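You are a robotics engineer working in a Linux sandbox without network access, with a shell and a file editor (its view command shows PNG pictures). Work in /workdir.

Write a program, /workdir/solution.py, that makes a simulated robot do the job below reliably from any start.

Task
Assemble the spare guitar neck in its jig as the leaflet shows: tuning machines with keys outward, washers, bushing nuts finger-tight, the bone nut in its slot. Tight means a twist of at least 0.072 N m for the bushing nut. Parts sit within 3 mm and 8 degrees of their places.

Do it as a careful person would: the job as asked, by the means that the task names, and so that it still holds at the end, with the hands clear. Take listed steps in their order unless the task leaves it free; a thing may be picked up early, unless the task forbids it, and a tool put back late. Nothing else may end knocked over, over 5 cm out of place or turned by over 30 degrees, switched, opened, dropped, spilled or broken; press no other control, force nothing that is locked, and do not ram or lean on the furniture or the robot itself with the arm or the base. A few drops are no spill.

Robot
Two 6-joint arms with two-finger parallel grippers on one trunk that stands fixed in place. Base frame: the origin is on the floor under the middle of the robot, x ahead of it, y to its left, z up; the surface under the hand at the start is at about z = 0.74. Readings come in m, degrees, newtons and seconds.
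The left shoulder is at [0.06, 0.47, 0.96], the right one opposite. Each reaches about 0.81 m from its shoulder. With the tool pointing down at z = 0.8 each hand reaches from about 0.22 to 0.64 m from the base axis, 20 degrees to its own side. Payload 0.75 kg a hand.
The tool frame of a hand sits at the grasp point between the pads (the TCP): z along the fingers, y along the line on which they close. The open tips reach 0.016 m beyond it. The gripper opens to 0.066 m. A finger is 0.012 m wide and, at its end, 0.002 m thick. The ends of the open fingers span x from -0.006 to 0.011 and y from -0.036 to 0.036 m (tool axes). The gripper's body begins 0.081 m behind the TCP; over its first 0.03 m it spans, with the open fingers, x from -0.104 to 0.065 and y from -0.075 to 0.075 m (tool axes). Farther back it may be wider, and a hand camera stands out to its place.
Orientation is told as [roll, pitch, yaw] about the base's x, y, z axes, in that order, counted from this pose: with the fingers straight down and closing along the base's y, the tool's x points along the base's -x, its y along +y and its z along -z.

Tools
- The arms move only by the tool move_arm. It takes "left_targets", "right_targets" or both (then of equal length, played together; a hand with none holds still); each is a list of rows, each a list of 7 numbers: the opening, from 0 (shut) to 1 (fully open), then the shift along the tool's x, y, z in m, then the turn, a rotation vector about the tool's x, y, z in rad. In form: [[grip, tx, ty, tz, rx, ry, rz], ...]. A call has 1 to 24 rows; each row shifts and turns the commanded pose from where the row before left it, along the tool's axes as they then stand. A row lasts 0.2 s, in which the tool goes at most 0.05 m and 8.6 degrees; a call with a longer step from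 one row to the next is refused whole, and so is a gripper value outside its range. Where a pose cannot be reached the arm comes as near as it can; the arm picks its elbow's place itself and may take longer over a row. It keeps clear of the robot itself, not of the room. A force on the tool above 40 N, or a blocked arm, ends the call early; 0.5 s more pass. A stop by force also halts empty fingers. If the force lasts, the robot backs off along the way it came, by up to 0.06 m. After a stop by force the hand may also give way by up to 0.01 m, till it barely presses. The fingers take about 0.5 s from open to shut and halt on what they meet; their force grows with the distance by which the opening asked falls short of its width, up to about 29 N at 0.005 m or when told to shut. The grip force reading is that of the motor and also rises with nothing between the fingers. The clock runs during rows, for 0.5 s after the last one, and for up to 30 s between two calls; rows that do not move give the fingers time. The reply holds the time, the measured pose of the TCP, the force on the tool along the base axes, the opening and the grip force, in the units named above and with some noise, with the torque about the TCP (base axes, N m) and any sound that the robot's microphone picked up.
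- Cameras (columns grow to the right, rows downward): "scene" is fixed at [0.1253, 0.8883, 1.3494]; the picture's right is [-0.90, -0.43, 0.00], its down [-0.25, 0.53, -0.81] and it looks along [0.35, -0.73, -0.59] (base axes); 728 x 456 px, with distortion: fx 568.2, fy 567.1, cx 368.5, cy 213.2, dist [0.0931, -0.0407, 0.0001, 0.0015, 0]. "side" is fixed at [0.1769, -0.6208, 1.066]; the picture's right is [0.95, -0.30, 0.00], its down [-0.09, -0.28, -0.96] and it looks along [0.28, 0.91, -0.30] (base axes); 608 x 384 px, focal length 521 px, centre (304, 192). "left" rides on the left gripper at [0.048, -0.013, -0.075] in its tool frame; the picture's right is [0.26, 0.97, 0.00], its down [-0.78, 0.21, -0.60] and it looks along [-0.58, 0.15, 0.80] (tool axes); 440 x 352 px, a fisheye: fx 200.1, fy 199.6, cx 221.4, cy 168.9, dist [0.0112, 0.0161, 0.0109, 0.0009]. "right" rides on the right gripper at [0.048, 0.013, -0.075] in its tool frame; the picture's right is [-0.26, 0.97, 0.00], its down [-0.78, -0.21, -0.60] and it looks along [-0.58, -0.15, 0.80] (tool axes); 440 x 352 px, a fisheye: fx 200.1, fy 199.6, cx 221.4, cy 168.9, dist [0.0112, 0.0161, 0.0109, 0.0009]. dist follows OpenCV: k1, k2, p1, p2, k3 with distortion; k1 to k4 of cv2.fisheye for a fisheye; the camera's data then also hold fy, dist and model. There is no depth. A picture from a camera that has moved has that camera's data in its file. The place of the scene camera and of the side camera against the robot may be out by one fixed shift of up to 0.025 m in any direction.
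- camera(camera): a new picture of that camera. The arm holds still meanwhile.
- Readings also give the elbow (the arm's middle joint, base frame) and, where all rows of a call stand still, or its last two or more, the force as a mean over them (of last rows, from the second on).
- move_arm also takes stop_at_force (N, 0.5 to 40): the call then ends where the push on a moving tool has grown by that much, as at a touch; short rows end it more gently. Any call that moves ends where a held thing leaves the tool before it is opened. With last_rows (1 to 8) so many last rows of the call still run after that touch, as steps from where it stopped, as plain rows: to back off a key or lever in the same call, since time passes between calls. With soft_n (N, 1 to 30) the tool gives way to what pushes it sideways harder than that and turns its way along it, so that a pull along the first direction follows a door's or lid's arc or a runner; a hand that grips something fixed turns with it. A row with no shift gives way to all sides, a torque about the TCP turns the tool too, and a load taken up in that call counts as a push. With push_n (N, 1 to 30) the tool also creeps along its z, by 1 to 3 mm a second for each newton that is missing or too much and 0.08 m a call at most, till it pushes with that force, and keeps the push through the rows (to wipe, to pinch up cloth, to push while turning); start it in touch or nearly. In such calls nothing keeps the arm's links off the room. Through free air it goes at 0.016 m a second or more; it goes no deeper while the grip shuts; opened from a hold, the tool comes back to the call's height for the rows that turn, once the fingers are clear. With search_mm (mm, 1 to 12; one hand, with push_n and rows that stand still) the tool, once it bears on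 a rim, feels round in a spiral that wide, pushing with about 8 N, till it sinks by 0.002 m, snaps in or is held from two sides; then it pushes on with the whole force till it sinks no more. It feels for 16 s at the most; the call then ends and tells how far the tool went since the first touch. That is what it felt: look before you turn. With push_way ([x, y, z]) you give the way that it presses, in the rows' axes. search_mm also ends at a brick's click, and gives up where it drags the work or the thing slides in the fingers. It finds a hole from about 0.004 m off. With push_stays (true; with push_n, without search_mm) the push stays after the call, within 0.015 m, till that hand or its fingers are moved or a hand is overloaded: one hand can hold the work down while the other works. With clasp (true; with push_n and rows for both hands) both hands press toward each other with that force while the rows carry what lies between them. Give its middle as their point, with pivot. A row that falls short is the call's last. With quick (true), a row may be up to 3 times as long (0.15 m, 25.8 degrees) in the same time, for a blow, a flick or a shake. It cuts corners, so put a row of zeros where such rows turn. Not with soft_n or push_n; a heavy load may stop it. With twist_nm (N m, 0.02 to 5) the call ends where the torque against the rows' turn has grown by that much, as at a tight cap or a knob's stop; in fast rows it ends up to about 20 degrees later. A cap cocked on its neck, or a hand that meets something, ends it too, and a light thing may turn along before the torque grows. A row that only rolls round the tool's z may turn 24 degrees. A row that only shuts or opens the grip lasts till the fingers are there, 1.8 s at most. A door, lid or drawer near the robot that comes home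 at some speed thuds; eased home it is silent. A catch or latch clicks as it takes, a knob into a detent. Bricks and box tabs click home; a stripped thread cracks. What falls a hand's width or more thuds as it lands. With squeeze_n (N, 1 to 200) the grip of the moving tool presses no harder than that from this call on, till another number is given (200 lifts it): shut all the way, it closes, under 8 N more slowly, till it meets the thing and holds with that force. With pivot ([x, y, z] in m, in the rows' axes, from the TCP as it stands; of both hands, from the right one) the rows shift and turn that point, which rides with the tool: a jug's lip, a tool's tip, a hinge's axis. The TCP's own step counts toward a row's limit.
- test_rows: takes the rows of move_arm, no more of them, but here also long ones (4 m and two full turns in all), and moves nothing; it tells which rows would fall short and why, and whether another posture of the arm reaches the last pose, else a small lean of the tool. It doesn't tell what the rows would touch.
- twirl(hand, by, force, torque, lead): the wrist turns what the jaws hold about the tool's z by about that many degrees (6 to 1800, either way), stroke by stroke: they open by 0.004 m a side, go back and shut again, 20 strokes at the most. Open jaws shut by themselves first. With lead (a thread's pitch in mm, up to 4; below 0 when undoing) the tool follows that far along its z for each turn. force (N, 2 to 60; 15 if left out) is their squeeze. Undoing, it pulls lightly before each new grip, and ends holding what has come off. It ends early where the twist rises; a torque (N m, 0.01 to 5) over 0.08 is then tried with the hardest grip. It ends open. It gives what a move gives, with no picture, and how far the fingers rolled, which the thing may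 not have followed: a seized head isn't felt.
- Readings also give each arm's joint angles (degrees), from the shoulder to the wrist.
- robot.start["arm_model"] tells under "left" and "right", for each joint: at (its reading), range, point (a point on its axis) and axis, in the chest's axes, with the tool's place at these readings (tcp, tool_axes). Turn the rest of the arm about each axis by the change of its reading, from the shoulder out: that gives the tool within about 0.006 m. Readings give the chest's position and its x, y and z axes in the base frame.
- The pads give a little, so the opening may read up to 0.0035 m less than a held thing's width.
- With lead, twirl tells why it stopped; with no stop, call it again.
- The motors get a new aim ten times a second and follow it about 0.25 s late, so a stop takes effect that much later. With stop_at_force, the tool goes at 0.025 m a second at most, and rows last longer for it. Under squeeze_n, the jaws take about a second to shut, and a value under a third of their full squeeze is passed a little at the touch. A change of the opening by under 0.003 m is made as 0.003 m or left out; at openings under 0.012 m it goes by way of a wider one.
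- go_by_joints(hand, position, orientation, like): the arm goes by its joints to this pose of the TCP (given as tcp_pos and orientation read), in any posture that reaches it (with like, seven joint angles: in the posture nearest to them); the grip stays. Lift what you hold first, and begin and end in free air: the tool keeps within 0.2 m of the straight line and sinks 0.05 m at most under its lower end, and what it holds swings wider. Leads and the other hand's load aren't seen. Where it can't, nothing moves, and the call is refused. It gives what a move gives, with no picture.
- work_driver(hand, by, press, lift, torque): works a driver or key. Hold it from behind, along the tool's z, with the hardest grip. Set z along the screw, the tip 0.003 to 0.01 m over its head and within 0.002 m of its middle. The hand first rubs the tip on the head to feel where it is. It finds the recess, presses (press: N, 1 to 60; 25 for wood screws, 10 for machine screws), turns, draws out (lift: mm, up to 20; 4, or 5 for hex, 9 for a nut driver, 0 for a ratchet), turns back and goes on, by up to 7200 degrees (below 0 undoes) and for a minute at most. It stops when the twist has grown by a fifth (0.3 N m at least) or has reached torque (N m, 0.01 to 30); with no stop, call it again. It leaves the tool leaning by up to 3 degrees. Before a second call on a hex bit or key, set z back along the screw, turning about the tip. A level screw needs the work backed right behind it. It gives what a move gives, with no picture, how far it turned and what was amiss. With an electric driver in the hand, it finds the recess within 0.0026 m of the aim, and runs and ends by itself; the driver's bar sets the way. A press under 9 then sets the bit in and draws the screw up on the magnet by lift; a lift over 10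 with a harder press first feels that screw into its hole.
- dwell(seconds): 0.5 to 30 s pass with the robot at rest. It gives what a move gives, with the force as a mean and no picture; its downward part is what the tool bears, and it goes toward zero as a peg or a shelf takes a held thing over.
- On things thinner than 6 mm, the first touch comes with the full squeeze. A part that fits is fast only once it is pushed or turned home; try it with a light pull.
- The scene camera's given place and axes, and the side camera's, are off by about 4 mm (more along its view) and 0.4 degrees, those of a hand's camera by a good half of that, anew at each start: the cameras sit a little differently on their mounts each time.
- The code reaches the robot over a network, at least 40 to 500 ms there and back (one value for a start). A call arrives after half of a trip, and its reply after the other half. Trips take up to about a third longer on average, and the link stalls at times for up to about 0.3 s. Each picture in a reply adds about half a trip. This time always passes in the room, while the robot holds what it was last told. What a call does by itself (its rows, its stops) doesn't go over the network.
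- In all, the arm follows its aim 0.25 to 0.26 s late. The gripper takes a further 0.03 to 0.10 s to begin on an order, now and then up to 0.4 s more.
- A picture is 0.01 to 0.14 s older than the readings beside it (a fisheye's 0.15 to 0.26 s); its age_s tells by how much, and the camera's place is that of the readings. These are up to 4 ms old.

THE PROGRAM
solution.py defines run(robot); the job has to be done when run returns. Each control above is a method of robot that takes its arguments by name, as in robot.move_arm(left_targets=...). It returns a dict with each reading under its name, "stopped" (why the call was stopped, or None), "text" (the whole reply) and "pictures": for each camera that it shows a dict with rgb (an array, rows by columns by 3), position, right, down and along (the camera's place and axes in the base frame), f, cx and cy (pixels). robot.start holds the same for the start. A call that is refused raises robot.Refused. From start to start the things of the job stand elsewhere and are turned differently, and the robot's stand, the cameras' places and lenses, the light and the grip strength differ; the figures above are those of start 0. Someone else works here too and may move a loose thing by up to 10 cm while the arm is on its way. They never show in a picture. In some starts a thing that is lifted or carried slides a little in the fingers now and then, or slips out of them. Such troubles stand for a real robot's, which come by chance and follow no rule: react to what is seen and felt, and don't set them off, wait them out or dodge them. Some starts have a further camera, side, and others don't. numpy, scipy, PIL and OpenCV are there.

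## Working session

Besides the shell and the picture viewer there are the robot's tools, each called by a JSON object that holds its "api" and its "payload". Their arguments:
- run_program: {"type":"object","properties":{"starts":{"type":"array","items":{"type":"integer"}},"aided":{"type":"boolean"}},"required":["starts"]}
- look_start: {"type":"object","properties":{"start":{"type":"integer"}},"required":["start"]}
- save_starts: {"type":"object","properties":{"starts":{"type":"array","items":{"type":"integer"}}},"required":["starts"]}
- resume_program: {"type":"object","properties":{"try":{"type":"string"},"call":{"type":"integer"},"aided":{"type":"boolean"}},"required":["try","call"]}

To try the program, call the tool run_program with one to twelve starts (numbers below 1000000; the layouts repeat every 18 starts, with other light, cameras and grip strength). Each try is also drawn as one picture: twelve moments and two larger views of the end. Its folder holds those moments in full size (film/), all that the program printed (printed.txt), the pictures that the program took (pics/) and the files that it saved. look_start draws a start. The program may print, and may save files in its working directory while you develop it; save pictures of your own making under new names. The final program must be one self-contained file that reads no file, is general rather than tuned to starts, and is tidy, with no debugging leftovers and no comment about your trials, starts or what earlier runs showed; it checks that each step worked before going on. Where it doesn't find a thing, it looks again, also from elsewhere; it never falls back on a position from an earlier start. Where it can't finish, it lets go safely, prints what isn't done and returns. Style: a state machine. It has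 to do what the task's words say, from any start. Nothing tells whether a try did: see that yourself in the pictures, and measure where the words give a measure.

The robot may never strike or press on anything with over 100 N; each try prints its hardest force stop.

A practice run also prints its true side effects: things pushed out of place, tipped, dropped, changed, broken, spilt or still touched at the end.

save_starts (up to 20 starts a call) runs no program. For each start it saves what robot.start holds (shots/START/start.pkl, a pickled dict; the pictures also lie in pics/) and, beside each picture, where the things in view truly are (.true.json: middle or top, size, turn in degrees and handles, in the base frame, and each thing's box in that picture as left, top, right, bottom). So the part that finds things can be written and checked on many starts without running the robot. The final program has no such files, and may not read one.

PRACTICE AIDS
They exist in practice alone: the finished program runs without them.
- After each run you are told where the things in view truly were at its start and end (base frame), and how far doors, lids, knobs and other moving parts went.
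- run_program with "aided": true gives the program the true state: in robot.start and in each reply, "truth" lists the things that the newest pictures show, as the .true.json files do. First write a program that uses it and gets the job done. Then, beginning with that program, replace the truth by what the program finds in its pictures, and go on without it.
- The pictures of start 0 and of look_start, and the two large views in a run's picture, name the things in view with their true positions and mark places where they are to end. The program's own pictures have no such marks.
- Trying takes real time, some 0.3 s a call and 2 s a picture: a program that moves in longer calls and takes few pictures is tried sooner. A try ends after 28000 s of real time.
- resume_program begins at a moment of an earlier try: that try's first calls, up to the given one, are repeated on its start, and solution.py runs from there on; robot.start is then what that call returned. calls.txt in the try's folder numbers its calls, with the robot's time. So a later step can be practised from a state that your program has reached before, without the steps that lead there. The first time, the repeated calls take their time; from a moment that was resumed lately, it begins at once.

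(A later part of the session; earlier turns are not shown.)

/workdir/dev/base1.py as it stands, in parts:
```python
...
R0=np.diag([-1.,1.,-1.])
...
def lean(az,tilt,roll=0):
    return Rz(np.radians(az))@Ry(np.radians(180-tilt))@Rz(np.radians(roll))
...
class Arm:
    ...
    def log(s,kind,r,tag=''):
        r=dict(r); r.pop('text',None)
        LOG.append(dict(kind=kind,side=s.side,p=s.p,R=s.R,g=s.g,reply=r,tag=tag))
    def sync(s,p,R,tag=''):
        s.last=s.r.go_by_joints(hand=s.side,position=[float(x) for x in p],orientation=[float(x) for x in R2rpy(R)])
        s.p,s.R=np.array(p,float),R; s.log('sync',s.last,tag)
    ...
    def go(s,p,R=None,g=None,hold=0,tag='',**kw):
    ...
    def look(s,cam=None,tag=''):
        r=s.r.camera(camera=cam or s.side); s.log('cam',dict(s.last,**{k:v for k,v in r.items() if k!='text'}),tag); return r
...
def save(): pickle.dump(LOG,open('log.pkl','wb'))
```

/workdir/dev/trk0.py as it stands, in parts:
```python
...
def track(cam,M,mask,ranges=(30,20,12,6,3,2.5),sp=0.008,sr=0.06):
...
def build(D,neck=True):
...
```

```bash
cd /workdir/dev; python3 - <<'E'
from ba import *
D,C=pickle.load(open('../tmp/ba.pkl','rb')); M=build(D)
for c in C: c.S=track(c,M,c.mask,ranges=(4,3,2.5),sp=0.05,sr=0.2)
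pickle.dump((D,C),open('../tmp/ba.pkl','wb'))
print(np.median([np.sqrt(np.diag(np.linalg.inv(c.S['H'])))*([1000]*3+[57.3]*3) for c in C],0))
E
python3 kfit.py
```

```text
[0.18 0.23 0.16 0.06 0.06 0.05]
006_start0 right [] cost 19 med [0.2  0.14 0.36 0.08 0.09 0.04]
006_start0 right ['grav'] cost 17 med [0.17 0.21 0.29 0.06 0.08 0.04]
     off [-0.07 -0.73  0.68  0.42 -0.64 -3.77]
     mt [-1.26 -1.93  3.66]
     mr [ 0.24 -0.25 -0.24]
     bt [ 1.01 -0.7  -0.59]
     br [ 0.07  0.37 -0.  ]
     grav [ 0.    0.03 -0.06 -0.11 -0.23  0.35]
006_start0 right ['grav', 'gsign'] cost 16 med [0.15 0.19 0.26 0.05 0.08 0.03]
006_start0 right ['grav', 'back'] cost 16 med [0.2  0.26 0.26 0.06 0.08 0.04]
006_start0 right ['grav', 'lin'] cost 15 med [0.27 0.23 0.21 0.05 0.07 0.04]
006_start0 right ['grav', 'sin', 'cos'] cost 14 med [0.19 0.2  0.17 0.06 0.06 0.02]
006_start0 left [] cost 36 med [0.35 0.35 0.34 0.11 0.16 0.07]
006_start0 left ['grav'] cost 34 med [0.33 0.32 0.36 0.07 0.12 0.06]
     off [-0.05  0.14 -0.15  0.25  0.42  1.69]
     mt [1.54 1.27 1.57]
     mr [-0.13 -0.18  0.12]
     bt [ 1.27 -0.16 -0.83]
     br [ 0.04  0.04 -0.  ]
     grav [-0.    0.01 -0.02 -0.3  -0.34 -0.03]
006_start0 left ['grav', 'gsign'] cost 34 med [0.29 0.28 0.37 0.08 0.11 0.06]
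006_start0 left ['grav', 'back'] cost 32 med [0.25 0.38 0.34 0.09 0.13 0.05]
006_start0 left ['grav', 'lin'] cost 33 med [0.34 0.35 0.3  0.08 0.11 0.06]
006_start0 left ['grav', 'sin', 'cos'] cost 33 med [0.28 0.38 0.32 0.09 0.11 0.06]
006_start20 right [] cost 96 med [0.38 0.39 0.32 0.04 0.1  0.08]
006_start20 right ['grav'] cost 94 med [0.31 0.33 0.31 0.05 0.06 0.07]
     off [ 0.2   0.25  0.01 -0.77  1.32  3.01]
     mt [ 3.15  2.26 -0.08]
     mr [0.07 0.12 0.21]
     bt [4.18 0.39 0.28]
     br [-0.13 -0.01  0.  ]
     grav [ 0.    0.   -0.05 -0.24 -0.2   0.47]
006_start20 right ['grav', 'gsign'] cost 93 med [0.35 0.3  0.29 0.05 0.07 0.07]
006_start20 right ['grav', 'back'] cost 94 med [0.32 0.33 0.31 0.06 0.08 0.06]
006_start20 right ['grav', 'lin'] cost 92 med [0.3  0.21 0.26 0.04 0.07 0.07]
006_start20 right ['grav', 'sin', 'cos'] cost 90 med [0.32 0.18 0.26 0.04 0.09 0.07]
006_start20 left [] cost 70 med [0.39 0.58 0.47 0.08 0.12 0.06]
006_start20 left ['grav'] cost 69 med [0.41 0.54 0.41 0.1  0.11 0.06]
     off [-0.26  0.29 -0.43  1.16  3.18  0.31]
     mt [2.05 1.51 0.68]
     mr [-0.18  0.1  -0.03]
     bt [10.57 -1.37 -0.39]
     br [ 0.08 -0.1  -0.  ]
     grav [ 0.    0.    0.09 -0.07 -0.26  0.15]
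006_start20 left ['grav', 'gsign'] cost 69 med [0.39 0.56 0.42 0.1  0.1  0.06]
006_start20 left ['grav', 'back'] cost 68 med [0.32 0.52 0.32 0.11 0.12 0.08]
006_start20 left ['grav', 'lin'] cost 68 med [0.4  0.58 0.38 0.1  0.09 0.06]
006_start20 left ['grav', 'sin', 'cos'] cost 67 med [0.39 0.57 0.37 0.09 0.1  0.05]
```

```bash
cd /workdir
cat dev/base1.py > solution.py; cat >> solution.py <<'E'
def run(robot):
  try:
    L=Arm(robot,'left'); R=Arm(robot,'right')
    L.sync([0.35,0.30,0.98],R0); R.sync([0.35,-0.1,0.95],R0)
    R.go([0.45,-0.28,0.86],lean(180,20,0)); 
    R.go([0.45,-0.28,0.86],lean(-90,0,0)); L.go([0.40,0.35,0.87],lean(0,0))
    L.go([0.33,0.40,0.92],lean(-20,0))
    for g in [1,.8,.6,.45,.3,.15,0]:
        R.go(R.p,g=g,hold=4); R.look(tag='f'); print(g,R.last['right_gripper_width'],R.last['right_gripper_force'])
    R.go(R.p,g=1,hold=2)
    for p,az,t,ro in [([0.40,-0.10,0.80],90,0,0),([0.39,-0.09,0.79],0,0,0),([0.39,-0.10,0.795],90,35,0),([0.39,-0.10,0.80],20,35,0),([0.39,-0.15,0.79],20,30,0),([0.40,-0.03,0.795],45,30,0),([0.46,0.0,0.79],45,30,0),([0.42,-0.10,0.80],170,0,0),([0.62,0.0,0.86],45,42,0),([0.61,-0.06,0.83],35,40,0),([0.5,-0.1,0.9],40,20,0)]:
        R.go(p,lean(az,t,ro),hold=2); R.look(tag='s')
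    R.go([0.33,-0.33,0.95],lean(20,0,0))
    for p,az,t,ro in [([0.36,0.28,0.81],0,0,0),([0.37,0.27,0.81],-90,0,0),([0.35,0.27,0.81],90,0,0),([0.34,0.27,0.81],-170,0,0),([0.34,0.27,0.82],-10,35,0),([0.34,0.27,0.82],-60,35,0),([0.43,0.22,0.82],-60,40,0),([0.43,0.22,0.82],-120,35,0),([0.44,0.22,0.81],-30,0,0),([0.62,0.10,0.84],-40,35,0),([0.63,0.08,0.85],-40,35,90),([0.63,0.08,0.85],-40,35,160),([0.61,0.07,0.83],-70,40,0),([0.60,0.3,0.82],-20,35,0),([0.62,0.52,0.82],10,35,0),([0.62,0.56,0.84],-100,20,0),([0.4,0.25,0.98],-30,0,0)]:
        L.go(p,lean(az,t,ro),hold=2); L.look(tag='s')
    L.go([0.42,0.04,0.83],lean(-90,35,0),hold=2)
    for ro in [90,0,-90]:
        R.go([0.41,-0.13,0.85],lean(80,30,ro),hold=2); L.look(tag='o'); R.log('pose',L.last)
    R.go([0.41,-0.2,0.9],lean(0,0,0),hold=2); L.look(tag='o'); L.look('side',tag='o'); L.look('scene',tag='o')
  finally: save()
E
```

```text
(no output)
```

{"api": "run_program", "payload": {"starts": [0], "aided": true}}

```text
start 0: the program ran to its end; ended at 185 s after 95 calls; force stops 3, the hardest at 46 N; side effects: none; picture: runs/007_start0/film.png
truly, at the start (base frame, m): guitar neck middle [0.633, 0.215, 0.775], turned -90.0 degrees; tuning machine middle [0.39, 0.483, 0.76], turned 97.0 degrees; washer middle [0.383, 0.117, 0.749], turned -96.0 degrees; tuning machine middle [0.358, 0.346, 0.76], turned -98.0 degrees; washer middle [0.375, 0.076, 0.749], turned -71.0 degrees; tuning machine middle [0.436, 0.217, 0.76], turned 27.0 degrees; washer middle [0.403, 0.043, 0.757], turned -90.0 degrees; tuning machine middle [0.403, 0.398, 0.76], turned -80.0 degrees; washer middle [0.403, 0.007, 0.757], turned -90.0 degrees; tuning machine middle [0.433, 0.559, 0.76], turned -110.0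 degrees; washer middle [0.363, -0.029, 0.749], turned -91.0 degrees; tuning machine middle [0.347, 0.27, 0.76], turned -62.0 degrees; washer middle [0.403, -0.065, 0.757], turned -90.0 degrees; bone nut middle [0.383, -0.103, 0.76], turned -90.0 degrees; bushing nut middle [0.364, 0.44, 0.746], turned 124.0 degrees; bushing nut middle [0.604, 0.255, 0.746], turned -33.0 degrees
truly, at the end (base frame, m): guitar neck middle [0.645, 0.273, 0.774], turned -93.0 degrees; tuning machine middle [0.39, 0.483, 0.76], turned 97.0 degrees; washer middle [0.383, 0.117, 0.749], turned -96.0 degrees; tuning machine middle [0.358, 0.346, 0.76], turned -98.0 degrees; washer middle [0.375, 0.076, 0.749], turned -71.0 degrees; tuning machine middle [0.436, 0.217, 0.76], turned 27.0 degrees; washer middle [0.403, 0.043, 0.757], turned -90.0 degrees; tuning machine middle [0.403, 0.398, 0.76], turned -80.0 degrees; washer middle [0.403, 0.007, 0.757], turned -90.0 degrees; tuning machine middle [0.433, 0.559, 0.76], turned -110.0 degrees; washer middle [0.363, -0.029, 0.749], turned -91.0 degrees; tuning machine middle [0.347, 0.27, 0.76], turned -62.0 degrees; washer middle [0.403, -0.065, 0.757], turned -90.0 degrees; bone nut middle [0.383, -0.103, 0.76], turned -90.0 degrees; bushing nut middle [0.364, 0.44, 0.746], turned 124.0 degrees; bushing nut middle [0.604, 0.255, 0.746], turned -33.0 degrees
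1 0.0659 0.1
0.8 0.0529 0.1
0.6 0.04 0.0
0.45 0.03 0.0
0.3 0.02 0.0
0.15 0.01 0.0
0 0.0 22.7
```

```bash
cd /workdir; ls dev runs; wc -l dev/*.py; cat dev/kin0.py
```

```text
dev:
ba.py
base0.py
base1.py
cam0.py
kfit.py
kin0.py
mont.py
plot.py
trk0.py

runs:
002_start0
004_start0
005_start0
005_start20
006_start0
006_start20
007_start0
   41 dev/ba.py
   33 dev/base0.py
   72 dev/base1.py
   46 dev/cam0.py
   38 dev/kfit.py
   34 dev/kin0.py
   15 dev/mont.py
   17 dev/plot.py
  147 dev/trk0.py
  443 total
import numpy as np
from scipy.spatial.transform import Rotation as Rot
R0=np.diag([-1.,1.,-1.])
def rpy2R(o): return Rot.from_euler('xyz',o,degrees=True).as_matrix()@R0
def R2rpy(R): return Rot.from_matrix(R@R0).as_euler('xyz',degrees=True)
def Rz(a): c,s=np.cos(a),np.sin(a); return np.array([[c,-s,0],[s,c,0],[0,0,1]])
def Ry(a): c,s=np.cos(a),np.sin(a); return np.array([[c,0,s],[0,1,0],[-s,0,c]])
def Rx(a): c,s=np.cos(a),np.sin(a); return np.array([[1,0,0],[0,c,-s],[0,s,c]])
SG={'left':-1,'right':1}
TOOL=np.array([0,0,0.1997])
def sh(side): return np.array([0.06,-0.47*SG[side],0.96])
def fk(side,q,full=False):
    A=Rz(q[0]); e=sh(side)+A@Ry(q[1])@[0.06,0,0.3]; B=A@Ry(q[1]+q[2]); w=e+B[:,2]*0.3
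    R=B@Rz(q[3])@Ry(q[4])@Rz(q[5]); p=w+R@TOOL
    return (p,R,e,w) if full else (p,R)
def ik(side,p,R):
    w=p-R@TOOL-sh(side); az=np.arctan2(w[1],w[0]); r=np.hypot(w[0],w[1]); d=np.hypot(r,w[2]); a=np.hypot(.06,.3); b=.3; o=np.arctan2(.06,.3)
    c=(d*d-a*a-b*b)/(2*a*b)
    if c>1: return None
    g=np.arccos(c); q1=np.arctan2(r,w[2])-np.arctan2(b*np.sin(g),a+b*np.cos(g))-o; q2=g+o
    M=(Rz(az)@Ry(q1+q2)).T@R
    return np.array([az,q1,q2,np.arctan2(M[1,2],M[0,2]),np.arccos(np.clip(M[2,2],-1,1)),np.arctan2(M[2,1],-M[2,0])])
def qread(side,r):
    j=np.radians(r[side+'_joint angles']); s=SG[side]
    return np.array([s*j[0],j[1],j[3],s*j[4],j[5],s*j[6]])
def qfine(side,r):
    from scipy.optimize import least_squares
    q0=qread(side,r); P=np.array(r[side+'_tcp_pos']); E=np.array(r[side+'_elbow']); Rm=rpy2R(r[side+'_orientation'])
    def f(q):
        p,R,e,w=fk(side,q,True)
        return np.r_[(q-q0)/5e-4,(p-P)/5e-5,(e-E)/5e-5,Rot.from_matrix(R@Rm.T).as_rotvec()/5e-4]
    return least_squares(f,q0,method='lm').x
def lean(az,tilt,roll=0):
    return Rz(np.radians(az))@Ry(np.radians(180-tilt))@Rz(np.radians(roll))
```

```bash
cd /workdir; cat dev/base1.py | sed -n '/^class Arm/,$p'; echo ------; sed -n '/^def run/,$p' solution.py; cat runs/007_start0/calls.txt | head -120
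```

```text
class Arm:
    def __init__(s,robot,side):
        s.r=robot; s.side=side; s.last=robot.start
        s.p=np.array(s.last[side+'_tcp_pos']); s.R=rpy2R(s.last[side+'_orientation']); s.g=1.0
    def log(s,kind,r,tag=''):
        r=dict(r); r.pop('text',None)
        LOG.append(dict(kind=kind,side=s.side,p=s.p,R=s.R,g=s.g,reply=r,tag=tag))
    def sync(s,p,R,tag=''):
        s.last=s.r.go_by_joints(hand=s.side,position=[float(x) for x in p],orientation=[float(x) for x in R2rpy(R)])
        s.p,s.R=np.array(p,float),R; s.log('sync',s.last,tag)
    def row(s,p,R,g):
        r=[g,*(s.R.T@(p-s.p)),*Rot.from_matrix(s.R.T@R).as_rotvec()]; s.p,s.R,s.g=p,R,g
        return [float(x) for x in r]
    def qrows(s,Q): return [s.row(*fk(s.side,q),s.g) for q in Q]
    def send(s,rows,tag='',**kw):
        for i in range(0,len(rows),24):
            s.last=s.r.move_arm(**{s.side+'_targets':rows[i:i+24]},**kw)
        s.log('move',s.last,tag); return s.last
    def go(s,p,R=None,g=None,hold=0,tag='',**kw):
        R=s.R if R is None else R; s.g=s.g if g is None else g
        q0=ik(s.side,s.p,s.R); q1=ik(s.side,np.array(p,float),R)
        if q1 is None or abs(q1[5])>3.03: print('skip',p); return
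        n=1
        while True:
            P=[fk(s.side,q0+(q1-q0)*k/n) for k in range(n+1)]
            if all(np.linalg.norm(a[0]-b[0])<0.04 and Rot.from_matrix(a[1].T@b[1]).magnitude()<0.14 for a,b in zip(P,P[1:])): break
            n+=1
        zmin=min(s.p[2],p[2])
        P=[(x[0]+[0,0,max(0,zmin-x[0][2])],x[1]) for x in P]
        return s.send([s.row(*x,s.g) for x in P[1:]]+[[s.g,0,0,0,0,0,0]]*hold,tag,**kw)
    def goq(s,q,**kw): return s.go(*fk(s.side,q),**kw)
    def look(s,cam=None,tag=''):
        r=s.r.camera(camera=cam or s.side); s.log('cam',dict(s.last,**{k:v for k,v in r.items() if k!='text'}),tag); return r
def both(L,R,QL,QR,tag):
    L.last=R.last=L.r.move_arm(left_targets=L.qrows(QL),right_targets=R.qrows(QR)); L.log('move',L.last,tag); R.log('move',R.last,tag)
def save(): pickle.dump(LOG,open('log.pkl','wb'))
------
def run(robot):
  try:
    L=Arm(robot,'left'); R=Arm(robot,'right')
    L.sync([0.35,0.30,0.98],R0); R.sync([0.35,-0.1,0.95],R0)
    R.go([0.45,-0.28,0.86],lean(180,20,0)); 
    R.go([0.45,-0.28,0.86],lean(-90,0,0)); L.go([0.40,0.35,0.87],lean(0,0))
    L.go([0.33,0.40,0.92],lean(-20,0))
    for g in [1,.8,.6,.45,.3,.15,0]:
        R.go(R.p,g=g,hold=4); R.look(tag='f'); print(g,R.last['right_gripper_width'],R.last['right_gripper_force'])
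    R.go(R.p,g=1,hold=2)
    for p,az,t,ro in [([0.40,-0.10,0.80],90,0,0),([0.39,-0.09,0.79],0,0,0),([0.39,-0.10,0.795],90,35,0),([0.39,-0.10,0.80],20,35,0),([0.39,-0.15,0.79],20,30,0),([0.40,-0.03,0.795],45,30,0),([0.46,0.0,0.79],45,30,0),([0.42,-0.10,0.80],170,0,0),([0.62,0.0,0.86],45,42,0),([0.61,-0.06,0.83],35,40,0),([0.5,-0.1,0.9],40,20,0)]:
        R.go(p,lean(az,t,ro),hold=2); R.look(tag='s')
    R.go([0.33,-0.33,0.95],lean(20,0,0))
    for p,az,t,ro in [([0.36,0.28,0.81],0,0,0),([0.37,0.27,0.81],-90,0,0),([0.35,0.27,0.81],90,0,0),([0.34,0.27,0.81],-170,0,0),([0.34,0.27,0.82],-10,35,0),([0.34,0.27,0.82],-60,35,0),([0.43,0.22,0.82],-60,40,0),([0.43,0.22,0.82],-120,35,0),([0.44,0.22,0.81],-30,0,0),([0.62,0.10,0.84],-40,35,0),([0.63,0.08,0.85],-40,35,90),([0.63,0.08,0.85],-40,35,160),([0.61,0.07,0.83],-70,40,0),([0.60,0.3,0.82],-20,35,0),([0.62,0.52,0.82],10,35,0),([0.62,0.56,0.84],-100,20,0),([0.4,0.25,0.98],-30,0,0)]:
        L.go(p,lean(az,t,ro),hold=2); L.look(tag='s')
    L.go([0.42,0.04,0.83],lean(-90,35,0),hold=2)
    for ro in [90,0,-90]:
        R.go([0.41,-0.13,0.85],lean(80,30,ro),hold=2); L.look(tag='o'); R.log('pose',L.last)
    R.go([0.41,-0.2,0.9],lean(0,0,0),hold=2); L.look(tag='o'); L.look('side',tag='o'); L.look('scene',tag='o')
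  finally: save()
1 1.4 s go_by_joints
2 3.0 s go_by_joints
3 8.5 s move_arm
4 14.3 s move_arm
5 17.3 s move_arm
6 18.9 s move_arm
7 20.4 s move_arm
8 22.2 s move_arm
9 22.6 s camera
10 24.8 s move_arm
11 25.2 s camera
12 27.4 s move_arm
13 27.7 s camera
14 29.9 s move_arm
15 30.3 s camera
16 32.5 s move_arm
17 32.9 s camera
18 34.9 s move_arm
19 35.3 s camera
20 37.6 s move_arm
21 37.9 s camera
22 39.9 s move_arm
23 45.6 s move_arm
24 46.7 s move_arm
25 47.0 s camera
26 50.9 s move_arm
27 51.2 s camera
28 54.8 s move_arm
29 55.1 s camera
30 59.2 s move_arm
31 59.5 s camera
32 61.4 s move_arm
33 61.9 s camera
34 63.7 s move_arm
35 64.1 s camera
36 65.5 s move_arm
37 65.9 s camera
38 70.7 s move_arm
39 71.1 s camera
40 75.9 s move_arm
41 76.3 s camera
42 78.2 s move_arm
43 78.5 s camera
44 80.7 s move_arm
45 81.0 s camera
46 83.7 s move_arm
47 85.9 s move_arm
48 86.2 s camera
49 90.1 s move_arm
50 90.5 s camera
51 96.2 s move_arm
52 97.5 s move_arm
53 97.8 s camera
54 103.6 s move_arm
55 106.6 s move_arm
56 107.0 s camera
57 112.8 s move_arm
58 114.1 s move_arm
59 114.5 s camera
60 118.3 s move_arm
61 118.7 s camera
62 120.8 s move_arm
63 121.0 s camera
64 124.3 s move_arm
65 124.6 s camera
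66 128.6 s move_arm
67 128.9 s camera
68 131.7 s move_arm
69 132.0 s camera
70 135.9 s move_arm
71 136.2 s camera
72 139.3 s move_arm
73 139.7 s camera
74 144.7 s move_arm
75 145.1 s camera
76 148.1 s move_arm
77 148.5 s camera
78 151.1 s move_arm
79 151.5 s camera
80 156.5 s move_arm
81 156.9 s camera
82 160.8 s move_arm
83 161.1 s camera
84 164.9 s move_arm
85 167.6 s move_arm
86 167.9 s camera
87 171.7 s move_arm
88 172.1 s camera
89 175.9 s move_arm
90 176.2 s camera
91 182.1 s move_arm
92 183.4 s move_arm
93 183.8 s camera
94 184.3 s camera
95 184.7 s camera
```

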